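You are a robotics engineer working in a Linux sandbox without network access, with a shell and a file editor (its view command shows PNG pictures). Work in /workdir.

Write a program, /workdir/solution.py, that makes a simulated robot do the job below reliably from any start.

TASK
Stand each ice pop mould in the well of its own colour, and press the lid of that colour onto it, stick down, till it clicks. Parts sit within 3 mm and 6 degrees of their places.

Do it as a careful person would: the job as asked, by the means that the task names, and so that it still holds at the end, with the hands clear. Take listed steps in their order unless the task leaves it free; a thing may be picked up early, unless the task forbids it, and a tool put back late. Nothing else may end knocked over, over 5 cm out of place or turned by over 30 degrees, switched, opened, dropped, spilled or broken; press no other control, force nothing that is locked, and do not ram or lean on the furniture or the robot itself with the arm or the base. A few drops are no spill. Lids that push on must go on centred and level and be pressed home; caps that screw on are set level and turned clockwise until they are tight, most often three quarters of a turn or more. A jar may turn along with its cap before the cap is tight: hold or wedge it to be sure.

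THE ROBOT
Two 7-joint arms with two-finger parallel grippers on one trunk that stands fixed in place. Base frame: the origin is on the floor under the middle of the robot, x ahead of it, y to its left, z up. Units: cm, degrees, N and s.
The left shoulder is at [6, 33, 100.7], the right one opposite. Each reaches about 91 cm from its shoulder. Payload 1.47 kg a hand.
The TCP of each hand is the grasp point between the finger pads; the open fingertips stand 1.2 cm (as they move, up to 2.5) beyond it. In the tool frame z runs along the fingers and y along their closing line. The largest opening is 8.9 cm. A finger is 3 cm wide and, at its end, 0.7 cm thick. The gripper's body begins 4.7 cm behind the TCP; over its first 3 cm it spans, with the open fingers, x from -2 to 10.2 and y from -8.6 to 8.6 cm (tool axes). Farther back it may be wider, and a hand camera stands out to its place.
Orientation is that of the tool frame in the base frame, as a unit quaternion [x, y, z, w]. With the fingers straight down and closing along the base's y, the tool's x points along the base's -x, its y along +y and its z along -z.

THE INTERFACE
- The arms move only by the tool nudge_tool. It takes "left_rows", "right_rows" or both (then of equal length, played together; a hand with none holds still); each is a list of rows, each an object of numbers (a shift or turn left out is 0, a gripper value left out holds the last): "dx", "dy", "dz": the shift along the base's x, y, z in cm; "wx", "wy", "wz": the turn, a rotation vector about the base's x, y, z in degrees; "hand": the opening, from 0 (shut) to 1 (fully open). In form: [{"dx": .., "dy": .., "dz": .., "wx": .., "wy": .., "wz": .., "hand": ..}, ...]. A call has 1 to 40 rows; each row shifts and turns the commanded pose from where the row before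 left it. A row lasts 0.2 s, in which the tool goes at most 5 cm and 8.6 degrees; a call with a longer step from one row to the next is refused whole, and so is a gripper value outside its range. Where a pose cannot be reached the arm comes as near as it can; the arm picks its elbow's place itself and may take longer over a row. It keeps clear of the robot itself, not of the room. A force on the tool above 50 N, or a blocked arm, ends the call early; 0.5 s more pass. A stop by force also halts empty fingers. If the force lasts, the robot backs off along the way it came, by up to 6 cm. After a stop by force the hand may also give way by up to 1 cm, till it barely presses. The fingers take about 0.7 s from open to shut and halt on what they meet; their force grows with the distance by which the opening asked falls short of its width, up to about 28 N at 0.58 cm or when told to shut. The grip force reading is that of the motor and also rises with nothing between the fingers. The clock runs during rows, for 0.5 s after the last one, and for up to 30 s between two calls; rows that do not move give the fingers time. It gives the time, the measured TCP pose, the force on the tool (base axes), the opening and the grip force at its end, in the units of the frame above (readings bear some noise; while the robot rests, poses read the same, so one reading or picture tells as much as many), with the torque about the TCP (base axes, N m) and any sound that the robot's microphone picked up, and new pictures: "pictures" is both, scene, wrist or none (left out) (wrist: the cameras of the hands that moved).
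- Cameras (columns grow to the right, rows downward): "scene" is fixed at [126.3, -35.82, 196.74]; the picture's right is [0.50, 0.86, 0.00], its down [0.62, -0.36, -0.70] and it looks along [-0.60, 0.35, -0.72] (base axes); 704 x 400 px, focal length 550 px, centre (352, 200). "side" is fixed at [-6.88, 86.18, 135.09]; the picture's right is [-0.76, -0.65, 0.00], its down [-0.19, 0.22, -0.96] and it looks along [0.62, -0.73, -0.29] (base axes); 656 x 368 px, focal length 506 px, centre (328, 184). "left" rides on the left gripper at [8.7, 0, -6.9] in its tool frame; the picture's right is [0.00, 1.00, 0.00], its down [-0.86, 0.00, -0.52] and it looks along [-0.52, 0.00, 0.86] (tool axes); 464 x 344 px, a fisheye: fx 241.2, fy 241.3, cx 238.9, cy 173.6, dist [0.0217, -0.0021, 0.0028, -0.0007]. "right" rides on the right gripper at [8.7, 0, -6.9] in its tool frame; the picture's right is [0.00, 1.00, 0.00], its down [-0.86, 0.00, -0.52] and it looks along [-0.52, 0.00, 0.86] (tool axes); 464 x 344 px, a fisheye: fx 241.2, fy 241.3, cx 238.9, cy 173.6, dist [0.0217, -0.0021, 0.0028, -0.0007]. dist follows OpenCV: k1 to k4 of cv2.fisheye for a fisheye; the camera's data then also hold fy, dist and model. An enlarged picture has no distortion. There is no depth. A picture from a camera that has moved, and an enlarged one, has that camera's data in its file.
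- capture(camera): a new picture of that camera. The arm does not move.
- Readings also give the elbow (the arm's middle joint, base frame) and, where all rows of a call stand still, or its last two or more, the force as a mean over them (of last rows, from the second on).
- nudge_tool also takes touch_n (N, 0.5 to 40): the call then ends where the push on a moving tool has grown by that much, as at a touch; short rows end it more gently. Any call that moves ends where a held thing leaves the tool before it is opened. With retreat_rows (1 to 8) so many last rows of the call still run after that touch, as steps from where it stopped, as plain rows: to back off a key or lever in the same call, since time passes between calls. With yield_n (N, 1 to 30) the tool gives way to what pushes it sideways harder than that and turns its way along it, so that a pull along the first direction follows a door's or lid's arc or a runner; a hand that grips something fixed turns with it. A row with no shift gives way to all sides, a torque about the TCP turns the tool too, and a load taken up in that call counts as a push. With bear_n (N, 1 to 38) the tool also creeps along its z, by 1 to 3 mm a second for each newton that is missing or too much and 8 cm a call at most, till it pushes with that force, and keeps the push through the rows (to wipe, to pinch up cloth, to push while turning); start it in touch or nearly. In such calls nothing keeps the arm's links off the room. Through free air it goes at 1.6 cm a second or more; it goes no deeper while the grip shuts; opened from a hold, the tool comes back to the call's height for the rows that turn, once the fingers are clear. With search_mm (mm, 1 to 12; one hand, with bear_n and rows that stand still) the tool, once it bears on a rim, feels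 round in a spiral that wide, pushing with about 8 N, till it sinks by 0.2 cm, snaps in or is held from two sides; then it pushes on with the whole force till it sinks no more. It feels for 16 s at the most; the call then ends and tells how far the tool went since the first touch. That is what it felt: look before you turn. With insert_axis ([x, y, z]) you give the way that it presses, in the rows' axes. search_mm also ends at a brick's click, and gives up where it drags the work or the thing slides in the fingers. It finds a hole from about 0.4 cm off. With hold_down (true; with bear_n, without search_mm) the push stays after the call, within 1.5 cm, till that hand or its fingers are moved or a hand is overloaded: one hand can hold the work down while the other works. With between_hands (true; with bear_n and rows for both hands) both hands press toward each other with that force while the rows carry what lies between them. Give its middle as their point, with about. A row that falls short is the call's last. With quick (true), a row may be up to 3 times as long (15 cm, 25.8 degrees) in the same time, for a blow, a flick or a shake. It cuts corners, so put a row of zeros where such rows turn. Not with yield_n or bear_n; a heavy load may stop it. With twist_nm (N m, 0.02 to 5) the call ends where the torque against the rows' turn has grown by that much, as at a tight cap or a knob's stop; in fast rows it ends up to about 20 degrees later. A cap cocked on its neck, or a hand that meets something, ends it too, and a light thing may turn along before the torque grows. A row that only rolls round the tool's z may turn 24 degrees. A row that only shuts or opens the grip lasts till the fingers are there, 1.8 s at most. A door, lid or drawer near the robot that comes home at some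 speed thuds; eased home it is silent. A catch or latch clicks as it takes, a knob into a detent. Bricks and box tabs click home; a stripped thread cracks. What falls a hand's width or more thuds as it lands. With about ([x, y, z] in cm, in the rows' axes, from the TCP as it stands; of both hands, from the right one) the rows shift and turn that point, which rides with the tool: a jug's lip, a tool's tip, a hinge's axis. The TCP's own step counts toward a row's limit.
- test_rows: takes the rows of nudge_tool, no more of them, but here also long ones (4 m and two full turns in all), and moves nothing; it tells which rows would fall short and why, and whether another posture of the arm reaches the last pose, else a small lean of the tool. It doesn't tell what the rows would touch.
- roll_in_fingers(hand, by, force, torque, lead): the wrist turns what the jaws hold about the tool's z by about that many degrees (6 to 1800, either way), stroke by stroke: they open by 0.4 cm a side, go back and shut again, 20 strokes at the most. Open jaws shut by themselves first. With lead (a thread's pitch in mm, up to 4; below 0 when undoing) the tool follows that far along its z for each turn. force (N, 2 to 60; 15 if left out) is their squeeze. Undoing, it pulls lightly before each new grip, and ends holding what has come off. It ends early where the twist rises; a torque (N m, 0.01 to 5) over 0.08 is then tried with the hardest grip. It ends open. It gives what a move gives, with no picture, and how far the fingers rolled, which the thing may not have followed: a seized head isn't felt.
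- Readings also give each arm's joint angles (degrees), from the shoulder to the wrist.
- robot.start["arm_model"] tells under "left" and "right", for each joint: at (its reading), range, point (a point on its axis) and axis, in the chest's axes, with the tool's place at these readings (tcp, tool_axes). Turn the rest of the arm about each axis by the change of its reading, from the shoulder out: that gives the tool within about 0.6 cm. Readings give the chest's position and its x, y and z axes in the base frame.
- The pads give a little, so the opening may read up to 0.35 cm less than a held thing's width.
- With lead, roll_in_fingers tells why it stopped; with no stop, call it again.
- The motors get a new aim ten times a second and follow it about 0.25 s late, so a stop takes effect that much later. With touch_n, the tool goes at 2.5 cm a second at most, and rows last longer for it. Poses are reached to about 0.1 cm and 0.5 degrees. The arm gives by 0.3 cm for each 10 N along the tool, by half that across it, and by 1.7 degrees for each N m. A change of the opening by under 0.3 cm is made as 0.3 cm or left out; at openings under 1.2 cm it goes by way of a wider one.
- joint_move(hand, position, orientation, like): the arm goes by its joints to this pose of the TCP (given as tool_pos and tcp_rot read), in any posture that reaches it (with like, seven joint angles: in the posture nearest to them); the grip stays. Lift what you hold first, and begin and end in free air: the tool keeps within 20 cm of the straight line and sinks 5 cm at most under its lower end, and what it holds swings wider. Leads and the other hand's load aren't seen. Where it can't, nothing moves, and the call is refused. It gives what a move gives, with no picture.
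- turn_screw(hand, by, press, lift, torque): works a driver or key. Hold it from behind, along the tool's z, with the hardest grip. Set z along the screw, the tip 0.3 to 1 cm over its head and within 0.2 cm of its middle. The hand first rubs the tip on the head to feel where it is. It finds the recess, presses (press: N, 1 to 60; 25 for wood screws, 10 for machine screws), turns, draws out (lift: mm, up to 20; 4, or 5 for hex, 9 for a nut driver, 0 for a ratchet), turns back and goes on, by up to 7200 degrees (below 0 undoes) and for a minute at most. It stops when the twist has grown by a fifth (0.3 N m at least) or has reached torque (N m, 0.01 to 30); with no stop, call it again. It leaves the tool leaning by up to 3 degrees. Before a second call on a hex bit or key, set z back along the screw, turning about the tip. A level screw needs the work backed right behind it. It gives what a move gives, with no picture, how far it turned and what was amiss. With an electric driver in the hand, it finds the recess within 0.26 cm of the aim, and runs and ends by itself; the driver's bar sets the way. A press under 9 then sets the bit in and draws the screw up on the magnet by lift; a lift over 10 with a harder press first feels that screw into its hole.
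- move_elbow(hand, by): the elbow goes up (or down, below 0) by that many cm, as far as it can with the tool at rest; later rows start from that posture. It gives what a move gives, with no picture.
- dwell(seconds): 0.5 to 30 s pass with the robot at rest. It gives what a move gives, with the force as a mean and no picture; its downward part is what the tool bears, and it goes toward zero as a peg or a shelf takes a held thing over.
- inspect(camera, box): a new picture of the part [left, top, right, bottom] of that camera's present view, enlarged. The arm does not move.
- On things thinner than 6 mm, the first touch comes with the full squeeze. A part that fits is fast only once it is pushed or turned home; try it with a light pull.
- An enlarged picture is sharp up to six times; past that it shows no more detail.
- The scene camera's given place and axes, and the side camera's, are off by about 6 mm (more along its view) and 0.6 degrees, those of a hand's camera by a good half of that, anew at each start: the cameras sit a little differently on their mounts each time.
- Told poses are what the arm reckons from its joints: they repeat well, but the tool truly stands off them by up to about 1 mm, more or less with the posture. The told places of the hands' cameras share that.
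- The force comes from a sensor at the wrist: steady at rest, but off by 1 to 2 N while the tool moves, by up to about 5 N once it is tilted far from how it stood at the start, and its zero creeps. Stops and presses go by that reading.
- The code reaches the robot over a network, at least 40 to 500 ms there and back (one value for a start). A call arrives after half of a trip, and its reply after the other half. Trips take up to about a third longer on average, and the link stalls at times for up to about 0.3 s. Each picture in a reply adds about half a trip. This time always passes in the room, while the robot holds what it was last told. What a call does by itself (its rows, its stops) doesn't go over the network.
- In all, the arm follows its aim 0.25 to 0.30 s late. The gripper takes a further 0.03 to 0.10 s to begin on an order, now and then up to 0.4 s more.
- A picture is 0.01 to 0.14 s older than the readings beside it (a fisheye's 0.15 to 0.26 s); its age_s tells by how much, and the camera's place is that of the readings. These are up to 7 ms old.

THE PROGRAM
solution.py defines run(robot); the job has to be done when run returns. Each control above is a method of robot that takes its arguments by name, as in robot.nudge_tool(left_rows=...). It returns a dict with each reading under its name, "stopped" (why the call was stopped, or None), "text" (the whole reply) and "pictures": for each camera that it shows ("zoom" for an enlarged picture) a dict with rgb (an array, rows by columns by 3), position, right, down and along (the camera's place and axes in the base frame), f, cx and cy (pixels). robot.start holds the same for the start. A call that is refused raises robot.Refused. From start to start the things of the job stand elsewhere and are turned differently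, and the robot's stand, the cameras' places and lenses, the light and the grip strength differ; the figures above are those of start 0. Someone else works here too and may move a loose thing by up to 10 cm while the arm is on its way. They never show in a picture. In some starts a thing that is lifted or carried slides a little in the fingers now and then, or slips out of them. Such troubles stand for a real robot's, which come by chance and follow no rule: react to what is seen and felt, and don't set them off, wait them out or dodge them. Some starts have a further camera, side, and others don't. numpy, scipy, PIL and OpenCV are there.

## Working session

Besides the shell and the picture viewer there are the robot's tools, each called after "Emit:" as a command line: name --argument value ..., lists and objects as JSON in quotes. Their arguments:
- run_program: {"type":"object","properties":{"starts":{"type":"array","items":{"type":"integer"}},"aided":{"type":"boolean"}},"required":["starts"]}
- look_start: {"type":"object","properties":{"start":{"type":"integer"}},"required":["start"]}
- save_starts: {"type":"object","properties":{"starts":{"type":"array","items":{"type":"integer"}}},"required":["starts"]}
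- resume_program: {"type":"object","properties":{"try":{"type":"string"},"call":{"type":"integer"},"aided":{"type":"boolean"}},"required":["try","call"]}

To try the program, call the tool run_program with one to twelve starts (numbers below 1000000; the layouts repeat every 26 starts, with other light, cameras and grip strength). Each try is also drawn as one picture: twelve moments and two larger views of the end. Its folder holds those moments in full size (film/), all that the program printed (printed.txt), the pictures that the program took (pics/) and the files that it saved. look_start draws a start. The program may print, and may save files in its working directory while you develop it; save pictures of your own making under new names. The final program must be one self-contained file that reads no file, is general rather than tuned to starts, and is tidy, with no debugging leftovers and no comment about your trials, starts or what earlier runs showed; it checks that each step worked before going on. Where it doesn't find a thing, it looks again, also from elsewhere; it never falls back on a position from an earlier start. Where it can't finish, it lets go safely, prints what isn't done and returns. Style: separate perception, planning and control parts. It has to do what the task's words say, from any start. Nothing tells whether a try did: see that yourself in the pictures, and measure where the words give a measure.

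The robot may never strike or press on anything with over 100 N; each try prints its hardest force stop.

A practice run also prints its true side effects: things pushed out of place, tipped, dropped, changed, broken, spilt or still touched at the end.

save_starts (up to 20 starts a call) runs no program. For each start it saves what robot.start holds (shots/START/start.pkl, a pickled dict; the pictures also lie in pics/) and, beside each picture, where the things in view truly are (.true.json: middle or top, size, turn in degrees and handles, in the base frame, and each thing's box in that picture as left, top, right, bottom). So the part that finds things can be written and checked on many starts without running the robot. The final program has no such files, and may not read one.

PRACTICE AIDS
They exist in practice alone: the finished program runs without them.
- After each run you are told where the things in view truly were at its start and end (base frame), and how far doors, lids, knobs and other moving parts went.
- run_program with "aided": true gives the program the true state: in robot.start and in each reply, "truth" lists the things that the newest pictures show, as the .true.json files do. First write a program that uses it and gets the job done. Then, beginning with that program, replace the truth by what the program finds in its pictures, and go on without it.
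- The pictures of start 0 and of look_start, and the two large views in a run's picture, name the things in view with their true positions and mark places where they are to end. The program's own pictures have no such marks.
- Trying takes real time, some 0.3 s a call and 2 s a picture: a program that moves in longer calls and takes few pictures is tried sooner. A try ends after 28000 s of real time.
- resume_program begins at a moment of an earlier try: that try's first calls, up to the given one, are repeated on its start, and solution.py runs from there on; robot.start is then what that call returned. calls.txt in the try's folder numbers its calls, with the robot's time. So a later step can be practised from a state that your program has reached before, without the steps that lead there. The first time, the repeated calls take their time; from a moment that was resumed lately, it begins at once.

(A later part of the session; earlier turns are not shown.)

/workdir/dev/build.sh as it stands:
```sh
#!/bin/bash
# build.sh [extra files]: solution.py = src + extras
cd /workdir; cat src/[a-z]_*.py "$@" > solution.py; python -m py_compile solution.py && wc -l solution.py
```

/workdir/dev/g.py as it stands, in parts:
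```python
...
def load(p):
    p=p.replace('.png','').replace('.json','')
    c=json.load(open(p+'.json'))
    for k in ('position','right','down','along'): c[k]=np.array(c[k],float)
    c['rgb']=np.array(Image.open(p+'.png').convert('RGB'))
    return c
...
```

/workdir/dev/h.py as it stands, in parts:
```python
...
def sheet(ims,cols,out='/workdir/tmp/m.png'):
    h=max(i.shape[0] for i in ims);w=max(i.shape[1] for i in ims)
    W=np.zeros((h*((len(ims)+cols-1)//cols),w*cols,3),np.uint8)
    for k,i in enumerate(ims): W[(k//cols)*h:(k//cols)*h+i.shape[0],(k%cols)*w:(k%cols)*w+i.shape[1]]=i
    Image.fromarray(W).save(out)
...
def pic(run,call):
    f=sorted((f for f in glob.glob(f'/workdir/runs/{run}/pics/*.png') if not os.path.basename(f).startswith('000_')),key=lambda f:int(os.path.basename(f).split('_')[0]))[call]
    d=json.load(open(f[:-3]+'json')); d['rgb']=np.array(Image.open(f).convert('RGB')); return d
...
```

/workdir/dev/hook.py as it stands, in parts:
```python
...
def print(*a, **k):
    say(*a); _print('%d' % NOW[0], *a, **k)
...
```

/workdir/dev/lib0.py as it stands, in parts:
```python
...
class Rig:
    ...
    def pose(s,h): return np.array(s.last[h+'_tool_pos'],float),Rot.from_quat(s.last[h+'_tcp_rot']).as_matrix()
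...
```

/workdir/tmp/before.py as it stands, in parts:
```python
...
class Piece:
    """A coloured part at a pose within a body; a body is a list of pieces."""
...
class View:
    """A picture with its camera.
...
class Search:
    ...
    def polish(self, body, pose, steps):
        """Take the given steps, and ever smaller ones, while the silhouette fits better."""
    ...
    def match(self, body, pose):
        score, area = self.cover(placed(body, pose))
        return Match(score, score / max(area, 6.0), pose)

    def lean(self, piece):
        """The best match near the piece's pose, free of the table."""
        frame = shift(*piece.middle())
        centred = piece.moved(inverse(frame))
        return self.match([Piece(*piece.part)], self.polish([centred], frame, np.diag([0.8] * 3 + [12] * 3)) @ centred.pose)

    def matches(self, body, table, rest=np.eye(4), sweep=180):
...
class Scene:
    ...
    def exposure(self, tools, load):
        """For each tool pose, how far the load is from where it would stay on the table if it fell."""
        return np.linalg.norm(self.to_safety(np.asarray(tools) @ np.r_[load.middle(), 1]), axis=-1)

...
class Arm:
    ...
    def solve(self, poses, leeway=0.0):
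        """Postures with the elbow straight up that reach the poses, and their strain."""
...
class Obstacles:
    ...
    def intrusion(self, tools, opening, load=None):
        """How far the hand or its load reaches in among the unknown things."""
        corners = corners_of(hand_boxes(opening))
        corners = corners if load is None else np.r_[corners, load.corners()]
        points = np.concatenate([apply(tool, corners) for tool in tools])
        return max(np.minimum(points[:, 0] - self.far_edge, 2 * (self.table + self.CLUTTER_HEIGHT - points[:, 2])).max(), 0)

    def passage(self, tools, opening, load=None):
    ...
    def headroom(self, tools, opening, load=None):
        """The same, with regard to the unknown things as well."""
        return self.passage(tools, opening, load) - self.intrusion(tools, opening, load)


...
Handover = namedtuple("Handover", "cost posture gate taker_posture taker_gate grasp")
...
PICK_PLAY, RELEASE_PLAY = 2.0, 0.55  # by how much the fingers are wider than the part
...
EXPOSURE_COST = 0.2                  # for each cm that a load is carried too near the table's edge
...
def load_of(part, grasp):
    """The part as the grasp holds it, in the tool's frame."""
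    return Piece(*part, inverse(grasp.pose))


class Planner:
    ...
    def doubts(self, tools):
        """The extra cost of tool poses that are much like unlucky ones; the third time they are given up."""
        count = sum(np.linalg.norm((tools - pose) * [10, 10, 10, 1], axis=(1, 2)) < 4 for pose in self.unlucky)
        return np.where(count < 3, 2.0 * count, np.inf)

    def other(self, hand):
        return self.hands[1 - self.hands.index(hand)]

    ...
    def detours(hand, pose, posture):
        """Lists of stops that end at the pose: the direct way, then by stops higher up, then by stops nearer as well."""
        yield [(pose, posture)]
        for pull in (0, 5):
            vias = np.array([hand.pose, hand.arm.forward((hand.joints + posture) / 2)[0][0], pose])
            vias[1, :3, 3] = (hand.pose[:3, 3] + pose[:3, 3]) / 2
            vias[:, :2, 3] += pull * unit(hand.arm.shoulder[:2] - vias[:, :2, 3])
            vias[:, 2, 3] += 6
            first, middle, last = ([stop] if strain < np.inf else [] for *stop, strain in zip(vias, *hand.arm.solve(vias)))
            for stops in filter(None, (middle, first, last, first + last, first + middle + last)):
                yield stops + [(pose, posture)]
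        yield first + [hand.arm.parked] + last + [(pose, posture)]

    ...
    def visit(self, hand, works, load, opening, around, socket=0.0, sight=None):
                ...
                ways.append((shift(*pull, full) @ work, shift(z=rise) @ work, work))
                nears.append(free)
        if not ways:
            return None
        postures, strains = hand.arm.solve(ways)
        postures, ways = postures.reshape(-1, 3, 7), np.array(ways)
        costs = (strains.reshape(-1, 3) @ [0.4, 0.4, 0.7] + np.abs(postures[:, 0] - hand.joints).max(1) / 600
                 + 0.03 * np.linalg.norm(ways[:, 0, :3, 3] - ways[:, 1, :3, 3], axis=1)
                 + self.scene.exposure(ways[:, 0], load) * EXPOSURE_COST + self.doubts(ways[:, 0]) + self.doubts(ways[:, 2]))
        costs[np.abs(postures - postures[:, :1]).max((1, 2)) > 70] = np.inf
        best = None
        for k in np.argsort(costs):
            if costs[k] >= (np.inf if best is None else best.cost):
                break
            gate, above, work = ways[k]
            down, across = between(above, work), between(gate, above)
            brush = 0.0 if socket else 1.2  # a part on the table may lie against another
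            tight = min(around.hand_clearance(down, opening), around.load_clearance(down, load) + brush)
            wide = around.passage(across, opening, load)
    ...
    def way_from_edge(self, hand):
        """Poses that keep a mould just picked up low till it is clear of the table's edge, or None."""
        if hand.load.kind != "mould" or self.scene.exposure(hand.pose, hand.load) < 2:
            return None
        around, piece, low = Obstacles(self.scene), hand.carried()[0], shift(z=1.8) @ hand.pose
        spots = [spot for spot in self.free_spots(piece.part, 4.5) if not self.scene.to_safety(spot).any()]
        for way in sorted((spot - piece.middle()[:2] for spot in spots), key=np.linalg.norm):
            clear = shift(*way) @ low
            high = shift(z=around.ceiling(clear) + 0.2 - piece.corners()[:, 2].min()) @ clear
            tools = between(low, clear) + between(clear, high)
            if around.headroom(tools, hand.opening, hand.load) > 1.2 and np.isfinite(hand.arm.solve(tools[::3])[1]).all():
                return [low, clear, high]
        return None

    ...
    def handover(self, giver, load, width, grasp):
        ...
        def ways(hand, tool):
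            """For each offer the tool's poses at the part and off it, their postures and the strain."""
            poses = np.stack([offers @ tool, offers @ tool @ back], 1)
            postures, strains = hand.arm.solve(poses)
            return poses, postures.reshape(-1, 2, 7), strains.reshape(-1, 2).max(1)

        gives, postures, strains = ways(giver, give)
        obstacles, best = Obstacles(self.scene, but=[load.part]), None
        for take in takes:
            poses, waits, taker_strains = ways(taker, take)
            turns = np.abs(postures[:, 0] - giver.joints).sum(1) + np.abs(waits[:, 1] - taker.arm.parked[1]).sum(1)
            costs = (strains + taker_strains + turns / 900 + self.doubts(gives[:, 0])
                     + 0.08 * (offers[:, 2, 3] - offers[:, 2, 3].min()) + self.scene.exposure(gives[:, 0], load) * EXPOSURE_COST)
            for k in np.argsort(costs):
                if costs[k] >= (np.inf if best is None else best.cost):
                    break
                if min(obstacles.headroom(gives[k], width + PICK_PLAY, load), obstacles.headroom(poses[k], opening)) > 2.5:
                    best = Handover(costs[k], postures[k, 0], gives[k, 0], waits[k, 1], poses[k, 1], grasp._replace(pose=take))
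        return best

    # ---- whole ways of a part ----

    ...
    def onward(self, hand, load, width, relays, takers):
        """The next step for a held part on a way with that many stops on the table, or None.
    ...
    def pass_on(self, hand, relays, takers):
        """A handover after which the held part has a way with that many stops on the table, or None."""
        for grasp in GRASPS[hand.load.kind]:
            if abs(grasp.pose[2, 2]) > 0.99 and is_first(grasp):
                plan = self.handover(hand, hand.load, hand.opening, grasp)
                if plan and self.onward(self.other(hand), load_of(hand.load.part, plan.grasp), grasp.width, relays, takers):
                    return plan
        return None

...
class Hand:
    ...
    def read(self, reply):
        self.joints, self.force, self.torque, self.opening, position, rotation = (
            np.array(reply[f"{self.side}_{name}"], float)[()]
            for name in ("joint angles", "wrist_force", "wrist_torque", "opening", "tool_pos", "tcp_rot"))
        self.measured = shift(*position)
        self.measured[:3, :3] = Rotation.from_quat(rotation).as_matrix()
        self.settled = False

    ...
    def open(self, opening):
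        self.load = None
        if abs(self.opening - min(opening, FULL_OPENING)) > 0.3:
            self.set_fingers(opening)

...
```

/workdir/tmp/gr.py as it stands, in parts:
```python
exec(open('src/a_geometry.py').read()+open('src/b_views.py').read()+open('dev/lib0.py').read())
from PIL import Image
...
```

```bash
cd /workdir && python3 - <<'EOF'
def sub(path, old, new):
    s = open(path).read(); assert s.count(old) == 1, (path, old, s.count(old)); open(path, 'w').write(s.replace(old, new))
sub('src/b_views.py', '''        return self.match([Piece(*piece.part)], self.polish([centred], frame, np.diag([0.8] * 3 + [12] * 3)) @ centred.pose)
''', '''        frame = self.polish([centred], frame, np.diag([0.8] * 3 + [12] * 3))
        return self.match([Piece(*piece.part)], frame @ centred.pose)
''')
sub('src/f_room.py', '''        return max(np.minimum(points[:, 0] - self.far_edge, 2 * (self.table + self.CLUTTER_HEIGHT - points[:, 2])).max(), 0)
''', '''        beyond, below = points[:, 0] - self.far_edge, self.table + self.CLUTTER_HEIGHT - points[:, 2]
        return max(np.minimum(beyond, 2 * below).max(), 0)
''')
g='src/g_plan.py'
sub(g, '''"""Lists of stops that end at the pose: the direct way, then by stops higher up, then by stops nearer as well."""''',
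 '''"""Lists of stops that end at the pose: the direct way, then ways higher up, then ways nearer as well."""''')
sub(g, '''            first, middle, last = ([stop] if strain < np.inf else [] for *stop, strain in zip(vias, *hand.arm.solve(vias)))
''', '''            first, middle, last = ([stop] if strain < np.inf else []
                                   for *stop, strain in zip(vias, *hand.arm.solve(vias)))
''')
sub(g, '''                 + self.scene.exposure(ways[:, 0], load) * EXPOSURE_COST + self.doubts(ways[:, 0]) + self.doubts(ways[:, 2]))
''', '''                 + self.scene.exposure(ways[:, 0], load) * EXPOSURE_COST
                 + self.doubts(ways[:, 0]) + self.doubts(ways[:, 2]))
''')
sub(g, '''            if around.headroom(tools, hand.opening, hand.load) > 1.2 and np.isfinite(hand.arm.solve(tools[::3])[1]).all():
''', '''            if (around.headroom(tools, hand.opening, hand.load) > 1.2
                    and np.isfinite(hand.arm.solve(tools[::3])[1]).all()):
''')
sub(g, '''                     + 0.08 * (offers[:, 2, 3] - offers[:, 2, 3].min()) + self.scene.exposure(gives[:, 0], load) * EXPOSURE_COST)
''', '''                     + 0.08 * (offers[:, 2, 3] - offers[:, 2, 3].min())
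                     + self.scene.exposure(gives[:, 0], load) * EXPOSURE_COST)
''')
sub(g, '''                if min(obstacles.headroom(gives[k], width + PICK_PLAY, load), obstacles.headroom(poses[k], opening)) > 2.5:
                    best = Handover(costs[k], postures[k, 0], gives[k, 0], waits[k, 1], poses[k, 1], grasp._replace(pose=take))
''', '''                if min(obstacles.headroom(gives[k], width + PICK_PLAY, load),
                       obstacles.headroom(poses[k], opening)) > 2.5:
                    best = Handover(costs[k], postures[k, 0], gives[k, 0], waits[k, 1], poses[k, 1],
                                    grasp._replace(pose=take))
''')
sub(g, '''                if plan and self.onward(self.other(hand), load_of(hand.load.part, plan.grasp), grasp.width, relays, takers):
''', '''                if plan and self.onward(self.other(hand), load_of(hand.load.part, plan.grasp), grasp.width,
                                        relays, takers):
''')
EOF
dev/build.sh && awk 'length>120' solution.py | wc -l && diff tmp/before.py solution.py | head -70; tail -8 solution.py; OMP_NUM_THREADS=1 timeout 300 python3 dev/mc2.py lid 0,3,14; rm -rf bak/src12; cp -r src bak/src12; cp solution.py bak/solution_src12.py
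```

```text
2085 solution.py
0
468c468,469
<         return self.match([Piece(*piece.part)], self.polish([centred], frame, np.diag([0.8] * 3 + [12] * 3)) @ centred.pose)
---
>         frame = self.polish([centred], frame, np.diag([0.8] * 3 + [12] * 3))
>         return self.match([Piece(*piece.part)], frame @ centred.pose)
1050c1051,1052
<         return max(np.minimum(points[:, 0] - self.far_edge, 2 * (self.table + self.CLUTTER_HEIGHT - points[:, 2])).max(), 0)
---
>         beyond, below = points[:, 0] - self.far_edge, self.table + self.CLUTTER_HEIGHT - points[:, 2]
>         return max(np.minimum(beyond, 2 * below).max(), 0)
1225c1227
<         """Lists of stops that end at the pose: the direct way, then by stops higher up, then by stops nearer as well."""
---
>         """Lists of stops that end at the pose: the direct way, then ways higher up, then ways nearer as well."""
1232c1234,1235
<             first, middle, last = ([stop] if strain < np.inf else [] for *stop, strain in zip(vias, *hand.arm.solve(vias)))
---
>             first, middle, last = ([stop] if strain < np.inf else []
>                                    for *stop, strain in zip(vias, *hand.arm.solve(vias)))
1291c1294,1295
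<                  + self.scene.exposure(ways[:, 0], load) * EXPOSURE_COST + self.doubts(ways[:, 0]) + self.doubts(ways[:, 2]))
---
>                  + self.scene.exposure(ways[:, 0], load) * EXPOSURE_COST
>                  + self.doubts(ways[:, 0]) + self.doubts(ways[:, 2]))
1369c1373,1374
<             if around.headroom(tools, hand.opening, hand.load) > 1.2 and np.isfinite(hand.arm.solve(tools[::3])[1]).all():
---
>             if (around.headroom(tools, hand.opening, hand.load) > 1.2
>                     and np.isfinite(hand.arm.solve(tools[::3])[1]).all()):
1403c1408,1409
<                      + 0.08 * (offers[:, 2, 3] - offers[:, 2, 3].min()) + self.scene.exposure(gives[:, 0], load) * EXPOSURE_COST)
---
>                      + 0.08 * (offers[:, 2, 3] - offers[:, 2, 3].min())
>                      + self.scene.exposure(gives[:, 0], load) * EXPOSURE_COST)
1407,1408c1413,1416
<                 if min(obstacles.headroom(gives[k], width + PICK_PLAY, load), obstacles.headroom(poses[k], opening)) > 2.5:
<                     best = Handover(costs[k], postures[k, 0], gives[k, 0], waits[k, 1], poses[k, 1], grasp._replace(pose=take))
---
>                 if min(obstacles.headroom(gives[k], width + PICK_PLAY, load),
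>                        obstacles.headroom(poses[k], opening)) > 2.5:
>                     best = Handover(costs[k], postures[k, 0], gives[k, 0], waits[k, 1], poses[k, 1],
>                                     grasp._replace(pose=take))
1440c1448,1449
<                 if plan and self.onward(self.other(hand), load_of(hand.load.part, plan.grasp), grasp.width, relays, takers):
---
>                 if plan and self.onward(self.other(hand), load_of(hand.load.part, plan.grasp), grasp.width,
>                                         relays, takers):
                    self.release(hand)
                self.park(hand)
        return self.undone()


def run(robot):
    undone = Job(robot).run()
    print("Not done: " + ", ".join(f"{colour} {kind}" for kind, colour in undone) if undone else "All done.")
0 17 on 0 rest 3 [ 64. -21.] [-7. 12.] dir -111 7s lg: Rs3>s~~~ 28(2.0)
3 16 on 4 rest 2 [57. -3.] [10.  8.] dir -11 16s ly: Re15>s~ 15(0.6)
14 3 on 3 rest 4 [67. 19.] [ 9. 14.] dir -13 24s lb: Rs56 RELAY38(0.6) Le8>s~ 15(1.6)
bad 0
```

Emit:
run_program --starts '[20,21,22,23,24,25,118,119,120,121,122,123]'

```text
start 20: the program ran to its end; ended at 658 s after 247 calls; force stops 0; side effects: none; picture: runs/026_start20/film.png
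truly, at the start (base frame, cm): 
truly, at the end (base frame, cm): 
Setback: the green mould slipped out of the left hand.
Setback: the yellow mould isn't seen where it was.
Not done: pink mould, blue mould, red mould, pink lid, blue lid, red lid

start 21: the program ran to its end; ended at 583 s after 310 calls; force stops 0; side effects: none; picture: runs/026_start21/film.png
truly, at the start (base frame, cm): 
truly, at the end (base frame, cm): ice pop stand middle [51.6, 0.1, 92.1], turned -172.0 degrees; ice pop mould middle [60.4, 1.3, 95.2], turned 8.0 degrees; ice pop mould middle [56.0, 0.7, 95.2], turned -171.0 degrees; ice pop mould middle [51.7, 0.1, 95.2], turned 8.0 degrees; ice pop mould middle [47.3, -0.5, 95.2], turned -172.0 degrees; ice pop mould middle [43.0, -1.1, 95.2], turned -172.0 degrees; ice pop lid middle [60.4, 1.3, 98.1], turned 9.0 degrees; ice pop lid middle [56.0, 0.7, 98.1], turned 9.0 degrees; ice pop lid middle [51.7, 0.1, 98.1], turned -172.0 degrees; ice pop lid middle [47.3, -0.5, 98.1], turned -172.0 degrees; ice pop lid middle [43.0, -1.1, 98.1], turned 8.0 degrees; walnut middle [70.1, -31.4, 91.2], turned 116.0 degrees; mixing bowl middle [76.0, -50.0, 93.0], turned 90.0 degrees
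Setback: the pink lid slipped out of the right hand.
All done.

start 22: the program ran to its end; ended at 526 s after 296 calls; force stops 0; side effects: none; picture: runs/026_start22/film.png
truly, at the start (base frame, cm): 
truly, at the end (base frame, cm): ice pop stand middle [61.1, 11.1, 92.1], turned 100.0 degrees; ice pop mould middle [62.7, 2.5, 95.2], turned -80.0 degrees; ice pop mould middle [61.9, 6.8, 95.2], turned -80.0 degrees; ice pop mould middle [61.1, 11.2, 95.2], turned -80.0 degrees; ice pop mould middle [60.4, 15.5, 95.2], turned 100.0 degrees; ice pop mould middle [59.5, 19.9, 95.2], turned -80.0 degrees; ice pop lid middle [62.7, 2.5, 98.1], turned -79.0 degrees; ice pop lid middle [61.9, 6.8, 98.1], turned 100.0 degrees; ice pop lid middle [61.1, 11.2, 98.1], turned 100.0 degrees; ice pop lid middle [60.4, 15.5, 98.1], turned 100.0 degrees; ice pop lid middle [59.5, 19.9, 98.1], turned -80.0 degrees; peppercorn cup middle [73.5, -53.0, 91.5], turned -180.0 degrees
All done.

start 23: the program ran to its end; ended at 628 s after 309 calls; force stops 0; side effects: none; picture: runs/026_start23/film.png
truly, at the start (base frame, cm): 
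truly, at the end (base frame, cm): ice pop stand middle [56.9, -4.0, 92.1], turned -82.0 degrees; ice pop mould middle [55.8, 4.7, 95.2], turned 98.0 degrees; ice pop mould middle [56.2, 0.4, 95.2], turned -82.0 degrees; ice pop mould middle [56.9, -4.0, 95.2], turned -83.0 degrees; ice pop mould middle [57.4, -8.3, 95.2], turned -83.0 degrees; ice pop mould middle [58.1, -12.7, 95.2], turned 97.0 degrees; ice pop lid middle [55.8, 4.7, 98.1], turned -82.0 degrees; ice pop lid middle [56.2, 0.4, 98.1], turned -83.0 degrees; ice pop lid middle [56.9, -4.0, 98.1], turned -83.0 degrees; ice pop lid middle [57.4, -8.3, 98.1], turned 97.0 degrees; ice pop lid middle [58.1, -12.7, 98.1], turned 97.0 degrees
All done.

start 24: the program ran to its end; ended at 607 s after 310 calls; force stops 0; side effects: none; picture: runs/026_start24/film.png
truly, at the start (base frame, cm): ice pop stand middle [56.3, -4.2, 92.1], turned 178.0 degrees; ice pop mould middle [54.8, 19.2, 94.2], turned -28.0 degrees; ice pop mould middle [66.7, 22.9, 94.2], turned 28.0 degrees; ice pop mould middle [50.2, -14.5, 94.2], turned 135.0 degrees; ice pop mould middle [55.3, 7.0, 94.2], turned 62.0 degrees; ice pop mould middle [63.0, 11.3, 94.2], turned -101.0 degrees; ice pop lid middle [64.0, -25.4, 94.9], turned -70.0 degrees; ice pop lid middle [50.2, -21.6, 94.9], turned -59.0 degrees; ice pop lid middle [61.5, -36.8, 94.9], turned -106.0 degrees; ice pop lid middle [48.4, -29.5, 94.9], turned -81.0 degrees; ice pop lid middle [49.0, -35.8, 94.9], turned -106.0 degrees; small orange jam jar middle [37.8, 45.7, 76.6], turned -101.0 degrees; small orange jam jar middle [45.6, 45.7, 76.6], turned -79.0 degrees; brown carton back bottom flap middle [41.1, 62.5, 75.1], turned to 0.0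 degrees (shut 90.0, open 0.0); small guava jam jar middle [53.4, 45.7, 76.6], turned -90.0 degrees; small orange jam jar middle [41.7, 38.2, 76.6], turned -90.0 degrees
truly, at the end (base frame, cm): ice pop stand middle [56.3, -4.2, 92.1], turned 178.0 degrees; ice pop mould middle [65.1, -4.6, 95.2], turned -3.0 degrees; ice pop mould middle [60.7, -4.4, 95.2], turned -3.0 degrees; ice pop mould middle [56.3, -4.2, 95.2], turned -3.0 degrees; ice pop mould middle [51.9, -4.1, 95.2], turned -2.0 degrees; ice pop mould middle [47.6, -3.8, 95.2], turned 177.0 degrees; ice pop lid middle [65.1, -4.6, 98.1], turned 177.0 degrees; ice pop lid middle [60.7, -4.4, 98.1], turned 178.0 degrees; ice pop lid middle [56.3, -4.2, 98.1], turned 177.0 degrees; ice pop lid middle [51.9, -4.1, 98.1], turned 178.0 degrees; ice pop lid middle [47.6, -3.8, 98.1], turned -3.0 degrees
truly, parts that move: brown carton back bottom flap turns from 90 (shut) to 0 (open) degrees: 0 at the start, 0 to 0 on the way, 0 at the end
Setback: the blue lid slipped out of the right hand.
All done.

start 25: the program ran to its end; ended at 533 s after 291 calls; force stops 0; side effects: none; picture: runs/026_start25/film.png
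truly, at the start (base frame, cm): 
truly, at the end (base frame, cm): ice pop stand middle [62.4, -7.2, 92.1], turned 159.0 degrees; ice pop mould middle [70.5, -10.5, 95.2], turned -22.0 degrees; ice pop mould middle [66.5, -8.8, 95.2], turned 159.0 degrees; ice pop mould middle [62.4, -7.3, 95.2], turned 158.0 degrees; ice pop mould middle [58.4, -5.6, 95.2], turned 158.0 degrees; ice pop mould middle [54.2, -4.0, 95.2], turned -21.0 degrees; ice pop lid middle [70.5, -10.5, 98.1], turned -22.0 degrees; ice pop lid middle [66.5, -8.8, 98.1], turned 158.0 degrees; ice pop lid middle [62.4, -7.3, 98.1], turned -22.0 degrees; ice pop lid middle [58.4, -5.6, 98.1], turned -22.0 degrees; ice pop lid middle [54.2, -4.0, 98.1], turned -22.0 degrees
All done.

start 118: the program ran to its end; ended at 666 s after 297 calls; force stops 0; side effects: none; picture: runs/026_start118/film.png
truly, at the start (base frame, cm): 
truly, at the end (base frame, cm): ice pop stand middle [48.0, -12.3, 92.1], turned -98.0 degrees; ice pop mould middle [49.3, -3.6, 95.2], turned 82.0 degrees; ice pop mould middle [48.5, -8.0, 95.2], turned -98.0 degrees; ice pop mould middle [47.9, -12.3, 95.2], turned -98.0 degrees; ice pop mould middle [47.3, -16.7, 95.2], turned -99.0 degrees; ice pop mould middle [46.8, -21.1, 95.2], turned 83.0 degrees; ice pop lid middle [49.3, -3.6, 98.1], turned -99.0 degrees; ice pop lid middle [48.5, -8.0, 98.1], turned -98.0 degrees; ice pop lid middle [47.9, -12.3, 98.1], turned -99.0 degrees; ice pop lid middle [47.3, -16.7, 98.1], turned -98.0 degrees; ice pop lid middle [46.8, -21.1, 98.1], turned -98.0 degrees; walnut middle [70.1, -36.4, 91.2], turned 116.0 degrees; walnut middle [70.0, -32.5, 91.4], turned 125.0 degrees
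All done.

start 119: the program ran to its end; ended at 785 s after 354 calls; force stops 0; side effects: none; picture: runs/026_start119/film.png
truly, at the start (base frame, cm): 
truly, at the end (base frame, cm): ice pop stand middle [54.1, -0.5, 92.1], turned -52.0 degrees; ice pop mould middle [48.7, 6.5, 95.2], turned 127.0 degrees; ice pop mould middle [51.3, 2.9, 95.2], turned 128.0 degrees; ice pop mould middle [54.0, -0.5, 95.2], turned 128.0 degrees; ice pop mould middle [56.7, -3.9, 95.2], turned -52.0 degrees; ice pop mould middle [59.5, -7.4, 95.2], turned -52.0 degrees; ice pop lid middle [48.7, 6.5, 98.1], turned 127.0 degrees; ice pop lid middle [51.3, 2.9, 98.1], turned 128.0 degrees; ice pop lid middle [54.0, -0.5, 98.1], turned -52.0 degrees; ice pop lid middle [56.7, -3.9, 98.1], turned 128.0 degrees; ice pop lid middle [59.5, -7.4, 98.1], turned -53.0 degrees; peppercorn cup middle [68.5, -63.0, 91.5], turned -180.0 degrees; mixing bowl middle [76.0, -45.0, 93.0], turned 90.0 degrees
Setback: the green lid slipped out of the right hand.
Setback: the blue lid slipped out of the right hand.
Setback: the pink lid slipped out of the right hand.
All done.

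start 120: the program ran to its end; ended at 596 s after 307 calls; force stops 0; side effects: none; picture: runs/026_start120/film.png
truly, at the start (base frame, cm): 
truly, at the end (base frame, cm): ice pop stand middle [48.0, -12.7, 92.1], turned -83.0 degrees; ice pop mould middle [46.9, -4.0, 95.2], turned -83.0 degrees; ice pop mould middle [47.5, -8.3, 95.2], turned -83.0 degrees; ice pop mould middle [48.0, -12.7, 95.2], turned 97.0 degrees; ice pop mould middle [48.5, -17.0, 95.2], turned 97.0 degrees; ice pop mould middle [49.0, -21.3, 95.2], turned -83.0 degrees; ice pop lid middle [46.9, -4.0, 98.1], turned -84.0 degrees; ice pop lid middle [47.5, -8.3, 98.1], turned -83.0 degrees; ice pop lid middle [48.0, -12.7, 98.1], turned -83.0 degrees; ice pop lid middle [48.5, -17.0, 98.1], turned -83.0 degrees; ice pop lid middle [49.0, -21.3, 98.1], turned -83.0 degrees; walnut middle [70.1, -36.4, 91.2], turned 116.0 degrees; walnut middle [70.0, -32.5, 91.4], turned 125.0 degrees
All done.

start 121: the program ran to its end; ended at 684 s after 303 calls; force stops 0; side effects: none; picture: runs/026_start121/film.png
truly, at the start (base frame, cm): 
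truly, at the end (base frame, cm): ice pop stand middle [56.9, -8.5, 92.1], turned 91.0 degrees; ice pop mould middle [57.0, -17.3, 95.2], turned 90.0 degrees; ice pop mould middle [56.9, -12.9, 95.2], turned 91.0 degrees; ice pop mould middle [56.8, -8.5, 95.2], turned -89.0 degrees; ice pop mould middle [56.8, -4.2, 95.2], turned 91.0 degrees; ice pop mould middle [56.7, 0.3, 95.2], turned -91.0 degrees; ice pop lid middle [57.0, -17.3, 98.1], turned -90.0 degrees; ice pop lid middle [56.9, -12.9, 98.1], turned 90.0 degrees; ice pop lid middle [56.8, -8.5, 98.1], turned -90.0 degrees; ice pop lid middle [56.8, -4.2, 98.1], turned -90.0 degrees; ice pop lid middle [56.7, 0.3, 98.1], turned -91.0 degrees
All done.

start 122: the program ran to its end; ended at 687 s after 295 calls; force stops 0; side effects: none; picture: runs/026_start122/film.png
truly, at the start (base frame, cm): 
truly, at the end (base frame, cm): ice pop stand middle [54.4, 3.6, 92.1], turned -85.0 degrees; ice pop mould middle [53.6, 12.3, 95.2], turned 95.0 degrees; ice pop mould middle [54.0, 8.0, 95.2], turned -85.0 degrees; ice pop mould middle [54.4, 3.5, 95.2], turned 95.0 degrees; ice pop mould middle [54.8, -0.8, 95.2], turned 95.0 degrees; ice pop mould middle [55.2, -5.2, 95.2], turned 95.0 degrees; ice pop lid middle [53.6, 12.3, 98.1], turned 95.0 degrees; ice pop lid middle [54.0, 8.0, 98.1], turned 96.0 degrees; ice pop lid middle [54.4, 3.5, 98.1], turned -86.0 degrees; ice pop lid middle [54.8, -0.8, 98.1], turned -85.0 degrees; ice pop lid middle [55.2, -5.2, 98.1], turned 96.0 degrees
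All done.

start 123: the program ran to its end; ended at 675 s after 319 calls; force stops 0; side effects: none; picture: runs/026_start123/film.png
truly, at the start (base frame, cm): 
truly, at the end (base frame, cm): ice pop stand middle [67.5, -8.1, 92.1], turned -9.0 degrees; ice pop mould middle [58.8, -6.6, 95.2], turned 171.0 degrees; ice pop mould middle [63.2, -7.4, 95.2], turned 171.0 degrees; ice pop mould middle [67.5, -8.1, 95.2], turned 171.0 degrees; ice pop mould middle [71.8, -8.8, 95.2], turned 171.0 degrees; ice pop mould middle [76.2, -9.5, 95.2], turned -9.0 degrees; ice pop lid middle [58.8, -6.6, 98.1], turned -9.0 degrees; ice pop lid middle [63.2, -7.4, 98.1], turned -8.0 degrees; ice pop lid middle [67.5, -8.1, 98.1], turned -9.0 degrees; ice pop lid middle [71.8, -8.8, 98.1], turned -9.0 degrees; ice pop lid middle [76.2, -9.5, 98.1], turned 171.0 degrees
All done.
```

```bash
cd /workdir; ls runs/026_start20 runs/026_start20/film; ls runs/026_start20/pics | wc -l; cut -c1-150 runs/026_start20/calls.txt | sed -n 1,130p
```

```text
runs/026_start20:
calls.txt
film
film.png
pics
printed.txt
solution.py

runs/026_start20/film:
00_0s.png
01_27s.png
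02_47s.png
03_90s.png
04_112s.png
05_177s.png
06_229s.png
07_293s.png
08_371s.png
09_461s.png
10_543s.png
11_658s.png
188
1 3.4 s joint_move
2 6.4 s joint_move
3 7.2 s capture
4 8.9 s joint_move
5 9.7 s capture
6 14.3 s joint_move
7 16.5 s joint_move
8 17.3 s capture
9 19.1 s joint_move
10 19.9 s capture
11 22.0 s joint_move
12 22.8 s capture
13 27.5 s joint_move
14 28.3 s inspect
15 31.2 s joint_move
16 32.0 s inspect
17 34.5 s joint_move
18 35.3 s inspect
19 38.0 s joint_move
20 38.7 s inspect
21 41.9 s joint_move
22 42.6 s inspect
23 47.2 s joint_move
24 51.0 s joint_move
25 51.7 s inspect
26 54.2 s joint_move
27 55.0 s inspect
28 58.5 s joint_move
29 59.2 s inspect
30 62.0 s joint_move
31 62.8 s inspect
32 66.4 s joint_move
33 67.2 s inspect
34 90.1 s joint_move
35 92.4 s joint_move
36 93.2 s capture
37 95.5 s joint_move
38 96.3 s capture
39 99.1 s joint_move
40 99.8 s capture
41 104.0 s joint_move
42 106.8 s joint_move
43 107.6 s capture
44 111.7 s joint_move
45 112.5 s capture
46 115.1 s joint_move
47 115.8 s capture
48 149.9 s joint_move
49 151.7 s joint_move
50 152.5 s capture
51 153.0 s inspect
52 155.4 s nudge_tool
53 158.1 s nudge_tool
54 159.7 s nudge_tool
55 161.7 s nudge_tool
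56 163.7 s joint_move
57 166.6 s joint_move
58 167.3 s capture
59 170.0 s joint_move
60 170.8 s capture
61 174.8 s joint_move
62 176.9 s joint_move
63 177.7 s capture
64 180.3 s joint_move
65 181.1 s capture
66 183.0 s joint_move
67 183.8 s capture
68 206.1 s joint_move
69 208.2 s joint_move
70 208.9 s capture
71 212.9 s joint_move
72 213.7 s capture
73 216.5 s joint_move
74 217.3 s capture
75 221.5 s joint_move
76 224.3 s joint_move
77 225.0 s capture
78 229.2 s joint_move
79 229.9 s capture
80 232.5 s joint_move
81 233.3 s capture
82 241.6 s joint_move
83 244.9 s joint_move
84 245.7 s capture
85 247.4 s nudge_tool
86 248.2 s inspect
87 254.4 s joint_move
88 255.2 s capture
89 257.7 s joint_move
90 258.5 s capture
91 262.2 s joint_move
92 264.5 s joint_move
93 265.2 s capture
94 267.1 s joint_move
95 267.8 s capture
96 269.8 s joint_move
97 270.5 s capture
98 292.7 s joint_move
99 294.8 s joint_move
100 295.6 s capture
101 298.8 s joint_move
102 299.6 s capture
103 302.4 s joint_move
104 303.1 s capture
105 307.3 s joint_move
106 309.5 s joint_move
107 310.2 s capture
108 313.5 s joint_move
109 314.3 s capture
110 316.2 s joint_move
111 317.0 s capture
112 350.3 s joint_move
113 352.7 s joint_move
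114 353.5 s capture
115 355.2 s nudge_tool
116 355.9 s inspect
117 364.3 s joint_move
118 365.1 s capture
119 365.6 s inspect
120 368.5 s nudge_tool
121 371.3 s nudge_tool
122 372.8 s nudge_tool
123 374.7 s nudge_tool
124 376.8 s joint_move
125 377.6 s capture
126 378.1 s inspect
127 378.8 s inspect
128 381.9 s nudge_tool
129 382.6 s inspect
130 386.2 s nudge_tool
```

View /workdir/runs/026_start20/film.png

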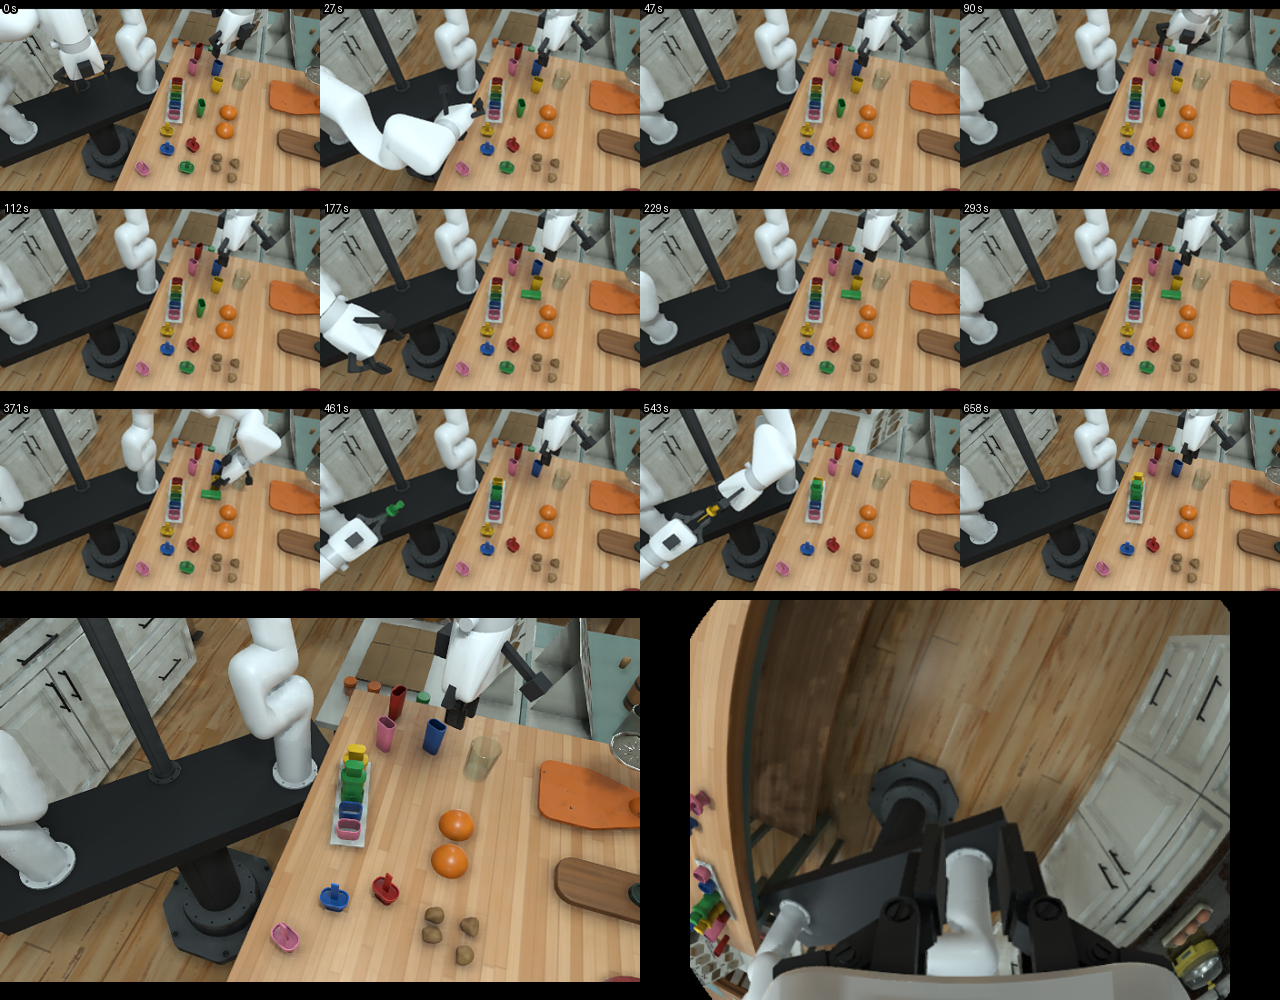

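```bash
cd /workdir && ls runs/026_start20/pics | head -50 | tr '\n' ' '; sed -n 12,40p dev/h.py; cat runs/026_start20/pics/$(ls runs/026_start20/pics | grep json | head -1)
```

```text
000_left.json 000_left.png 000_right.json 000_right.png 000_scene.json 000_scene.png 000_side.json 000_side.png 004_left.json 004_left.png 006_left.json 006_left.png 010_right.json 010_right.png 012_right.json 012_right.png 015_right.json 015_right.png 018_zoom.json 018_zoom.png 020_zoom.json 020_zoom.png 023_zoom.json 023_zoom.png 025_zoom.json 025_zoom.png 028_zoom.json 028_zoom.png 032_zoom.json 032_zoom.png 035_zoom.json 035_zoom.png 037_zoom.json 037_zoom.png 040_zoom.json 040_zoom.png 043_zoom.json 043_zoom.png 047_left.json 047_left.png 050_left.json 050_left.png 052_left.json 052_left.png 056_right.json 056_right.png 059_right.json 059_right.png 061_right.json 061_right.png     h=max(i.shape[0] for i in ims);w=max(i.shape[1] for i in ims)
    W=np.zeros((h*((len(ims)+cols-1)//cols),w*cols,3),np.uint8)
    for k,i in enumerate(ims): W[(k//cols)*h:(k//cols)*h+i.shape[0],(k%cols)*w:(k%cols)*w+i.shape[1]]=i
    Image.fromarray(W).save(out)
def six(T): return np.r_[T[:3,3],Rotation.from_matrix(T[:3,:3]).as_rotvec(degrees=True)]
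import json,os
def pic(run,call):
    f=sorted((f for f in glob.glob(f'/workdir/runs/{run}/pics/*.png') if not os.path.basename(f).startswith('000_')),key=lambda f:int(os.path.basename(f).split('_')[0]))[call]
    d=json.load(open(f[:-3]+'json')); d['rgb']=np.array(Image.open(f).convert('RGB')); return d
def logof(run): return pickle.load(open(glob.glob(f'/workdir/runs/{run}/log.pkl')[0],'rb'))
class Scr(Solid):
    def __init__(s,lo,up):
        Solid.__init__(s,(lo[:,0].max(),lo[:,1].max(),.05,lo[0,2]),(up[:,0].max(),up[:,1].max(),.05,up[0,2]))
def viewof(run,r):
    d=dict(r['meta']); d['rgb']=pic(run,r['call'])['rgb']
    return View(d,r['mount'],[(Scr(*so),p) for so,p in r['screens']])
def pcs(l): return [Piece(*x) for x in l]
PAL=np.array([(255,130,200),(40,80,255),(0,200,0),(255,255,0),(220,0,0),(255,80,80),(120,90,60),(230,230,230),(0,0,0)],np.uint8)
def matched(v,pieces,others=(),reach=.12,sc=2,gamma=.6):
    im=cv2.resize((255*(v.rgb/255)**gamma).astype(np.uint8),None,fx=sc,fy=sc,interpolation=cv2.INTER_CUBIC)
    px=lambda q: tuple(np.round((q+.5)*sc-.5).astype(int))
    for p in pieces:
        P,k,n=edge_points(v,p,list(pieces)+list(others))
        for q in v.project(P): cv2.circle(im,px(q),2,(255,0,0),-1)
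        P,n,t,_=match_edges(v,p,list(pieces)+list(others),reach)
        for q,tt in zip(v.project(P),t): cv2.circle(im,px(q),2,(0,255,0),-1); cv2.line(im,px(q),px(tt),(255,255,0),1)
    return im
{"position": [29.79, 50.62, 126.5], "right": [0.002, 1.0, -0.0006], "down": [0.8553, -0.0014, 0.5181], "along": [0.5181, -0.0015, -0.8553], "f": 241.2, "cx": 238.9, "cy": 173.6, "fy": 241.3, "dist": [0.0217, -0.0021, 0.0028, -0.0007], "model": "fisheye", "age_s": 0.174}
```

Emit:
look_start --start 20

```text
time: 0.0
left_tool_pos: [38.43, 50.57, 119.57]
left_tcp_rot: [0.001, 1.0, -0.001, 0.0]
left_wrist_force: [0.0, 0.0, 0.0]
left_wrist_torque: [0.0, 0.0, 0.0]
left_opening: 8.88
left_grasp_force: 0.0
left_joint angles: [-36.1, -16.0, 5.9, 95.3, 1.7, 100.6, 149.7]
left_elbow: [3.89, 30.79, 130.31]
right_tool_pos: [31.57, 5.43, 118.87]
right_tcp_rot: [0.0, 1.0, 0.0, 0.0]
right_wrist_force: [0.0, 0.0, 0.0]
right_wrist_torque: [0.0, 0.0, 0.0]
right_opening: 8.88
right_grasp_force: 0.1
right_joint angles: [51.4, 1.9, 5.1, 77.8, -0.2, 100.3, -123.5]
right_elbow: [9.51, -27.9, 129.79]
chest position: [0.02, -0.03, 100.71]
chest axes: [[1.0, 0.0, 0.0], [0.0, 1.0, 0.0], [0.0, 0.0, 1.0]]
pictures: runs/027_start20/pics/000_scene.png, runs/027_start20/pics/000_right.png, runs/027_start20/pics/000_left.png, runs/027_start20/pics/000_side.png
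```

```bash
cd /workdir && cat > tmp/s20.py <<'EOF'
exec(open('/workdir/dev/h.py').read())
run='026_start20'
ims=[]
for k in list(range(5))+list(range(15,21)):
    d=pic(run,k); v=View(d); print(k,v.eye,v.pose[:3,2]); ims.append(v.rgb)
sheet(ims,3)
EOF
OMP_NUM_THREADS=1 python3 tmp/s20.py
```

```text
0 [ 50.12  34.07 128.  ] [ 0.21  0.   -0.98]
1 [ 50.03  16.08 127.94] [ 0.21  0.   -0.98]
2 [ 49.98  -2.07 127.98] [ 0.21  0.   -0.98]
3 [ 50.03 -18.1  128.04] [ 0.21  0.   -0.98]
4 [ 47.98 -34.09 128.01] [ 0.25  0.   -0.97]
15 [ 54.05  42.09 126.04] [ 0.22  0.   -0.98]
16 [ 37.99  45.   127.96] [ 0.47  0.   -0.88]
17 [ 54.1   18.1  125.98] [ 0.21  0.   -0.98]
18 [ 61.9  -18.13 127.98] [ 0.  0. -1.]
19 [ 38.09 -48.04 128.01] [ 0.46  0.   -0.89]
20 [ 53.92 -45.13 126.05] [ 0.22  0.   -0.98]
```

View /workdir/tmp/m.png

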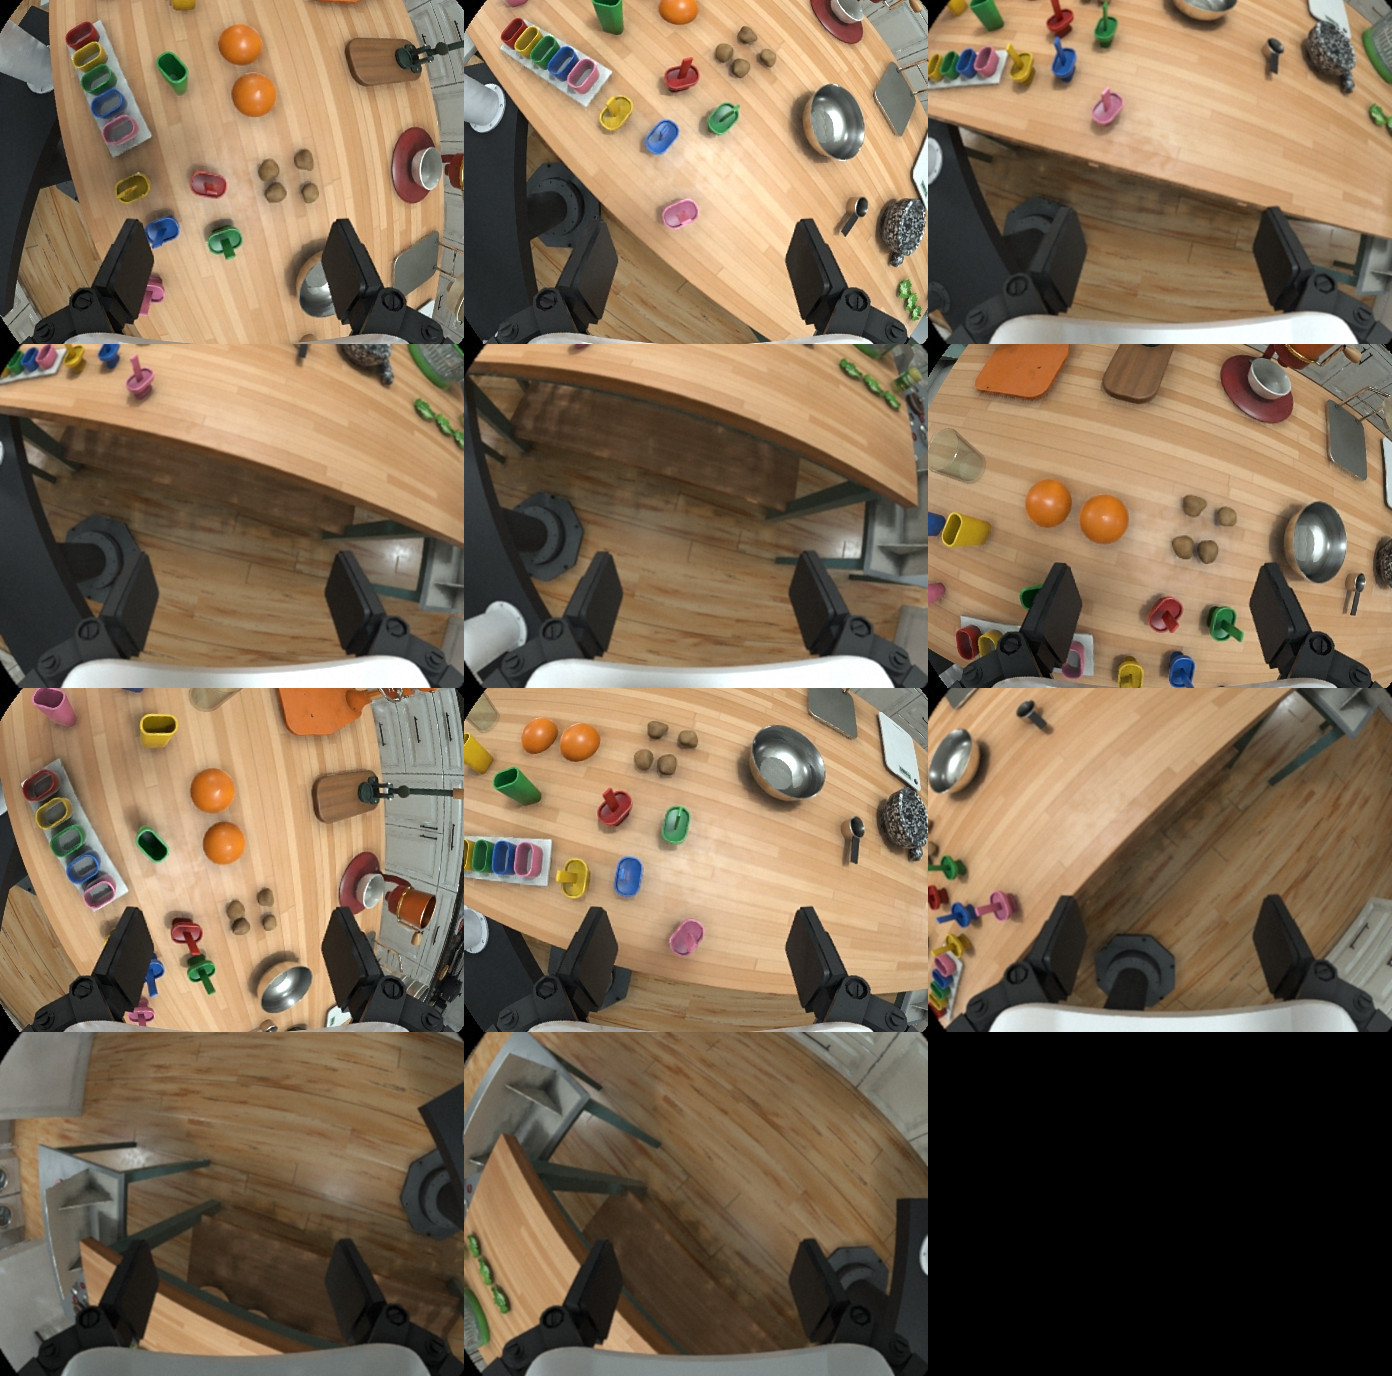

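View /workdir/runs/027_start20/pics/000_scene.png

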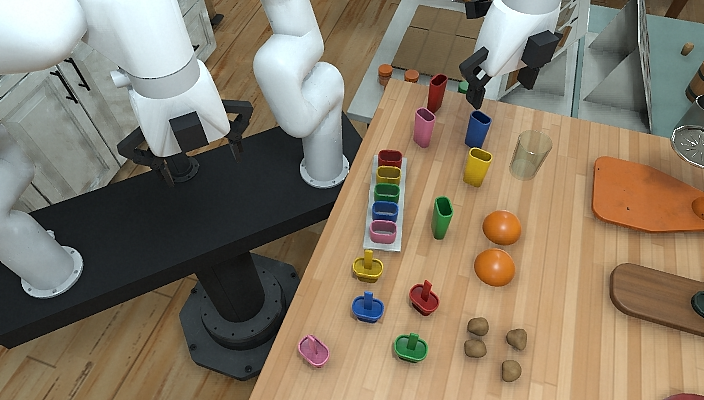

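Emit:
save_starts --starts '[20,21,22,23,24,25,46,72,98]'

```text
shots/20: start.pkl, 
shots/21: start.pkl, 
shots/22: start.pkl, 
shots/23: start.pkl, 
shots/24: start.pkl, pics/000_scene.true.json, pics/000_right.true.json, pics/000_left.true.json, pics/000_side.true.json
shots/25: start.pkl, 
shots/46: start.pkl, 
shots/72: start.pkl, 
shots/98: start.pkl, 
```

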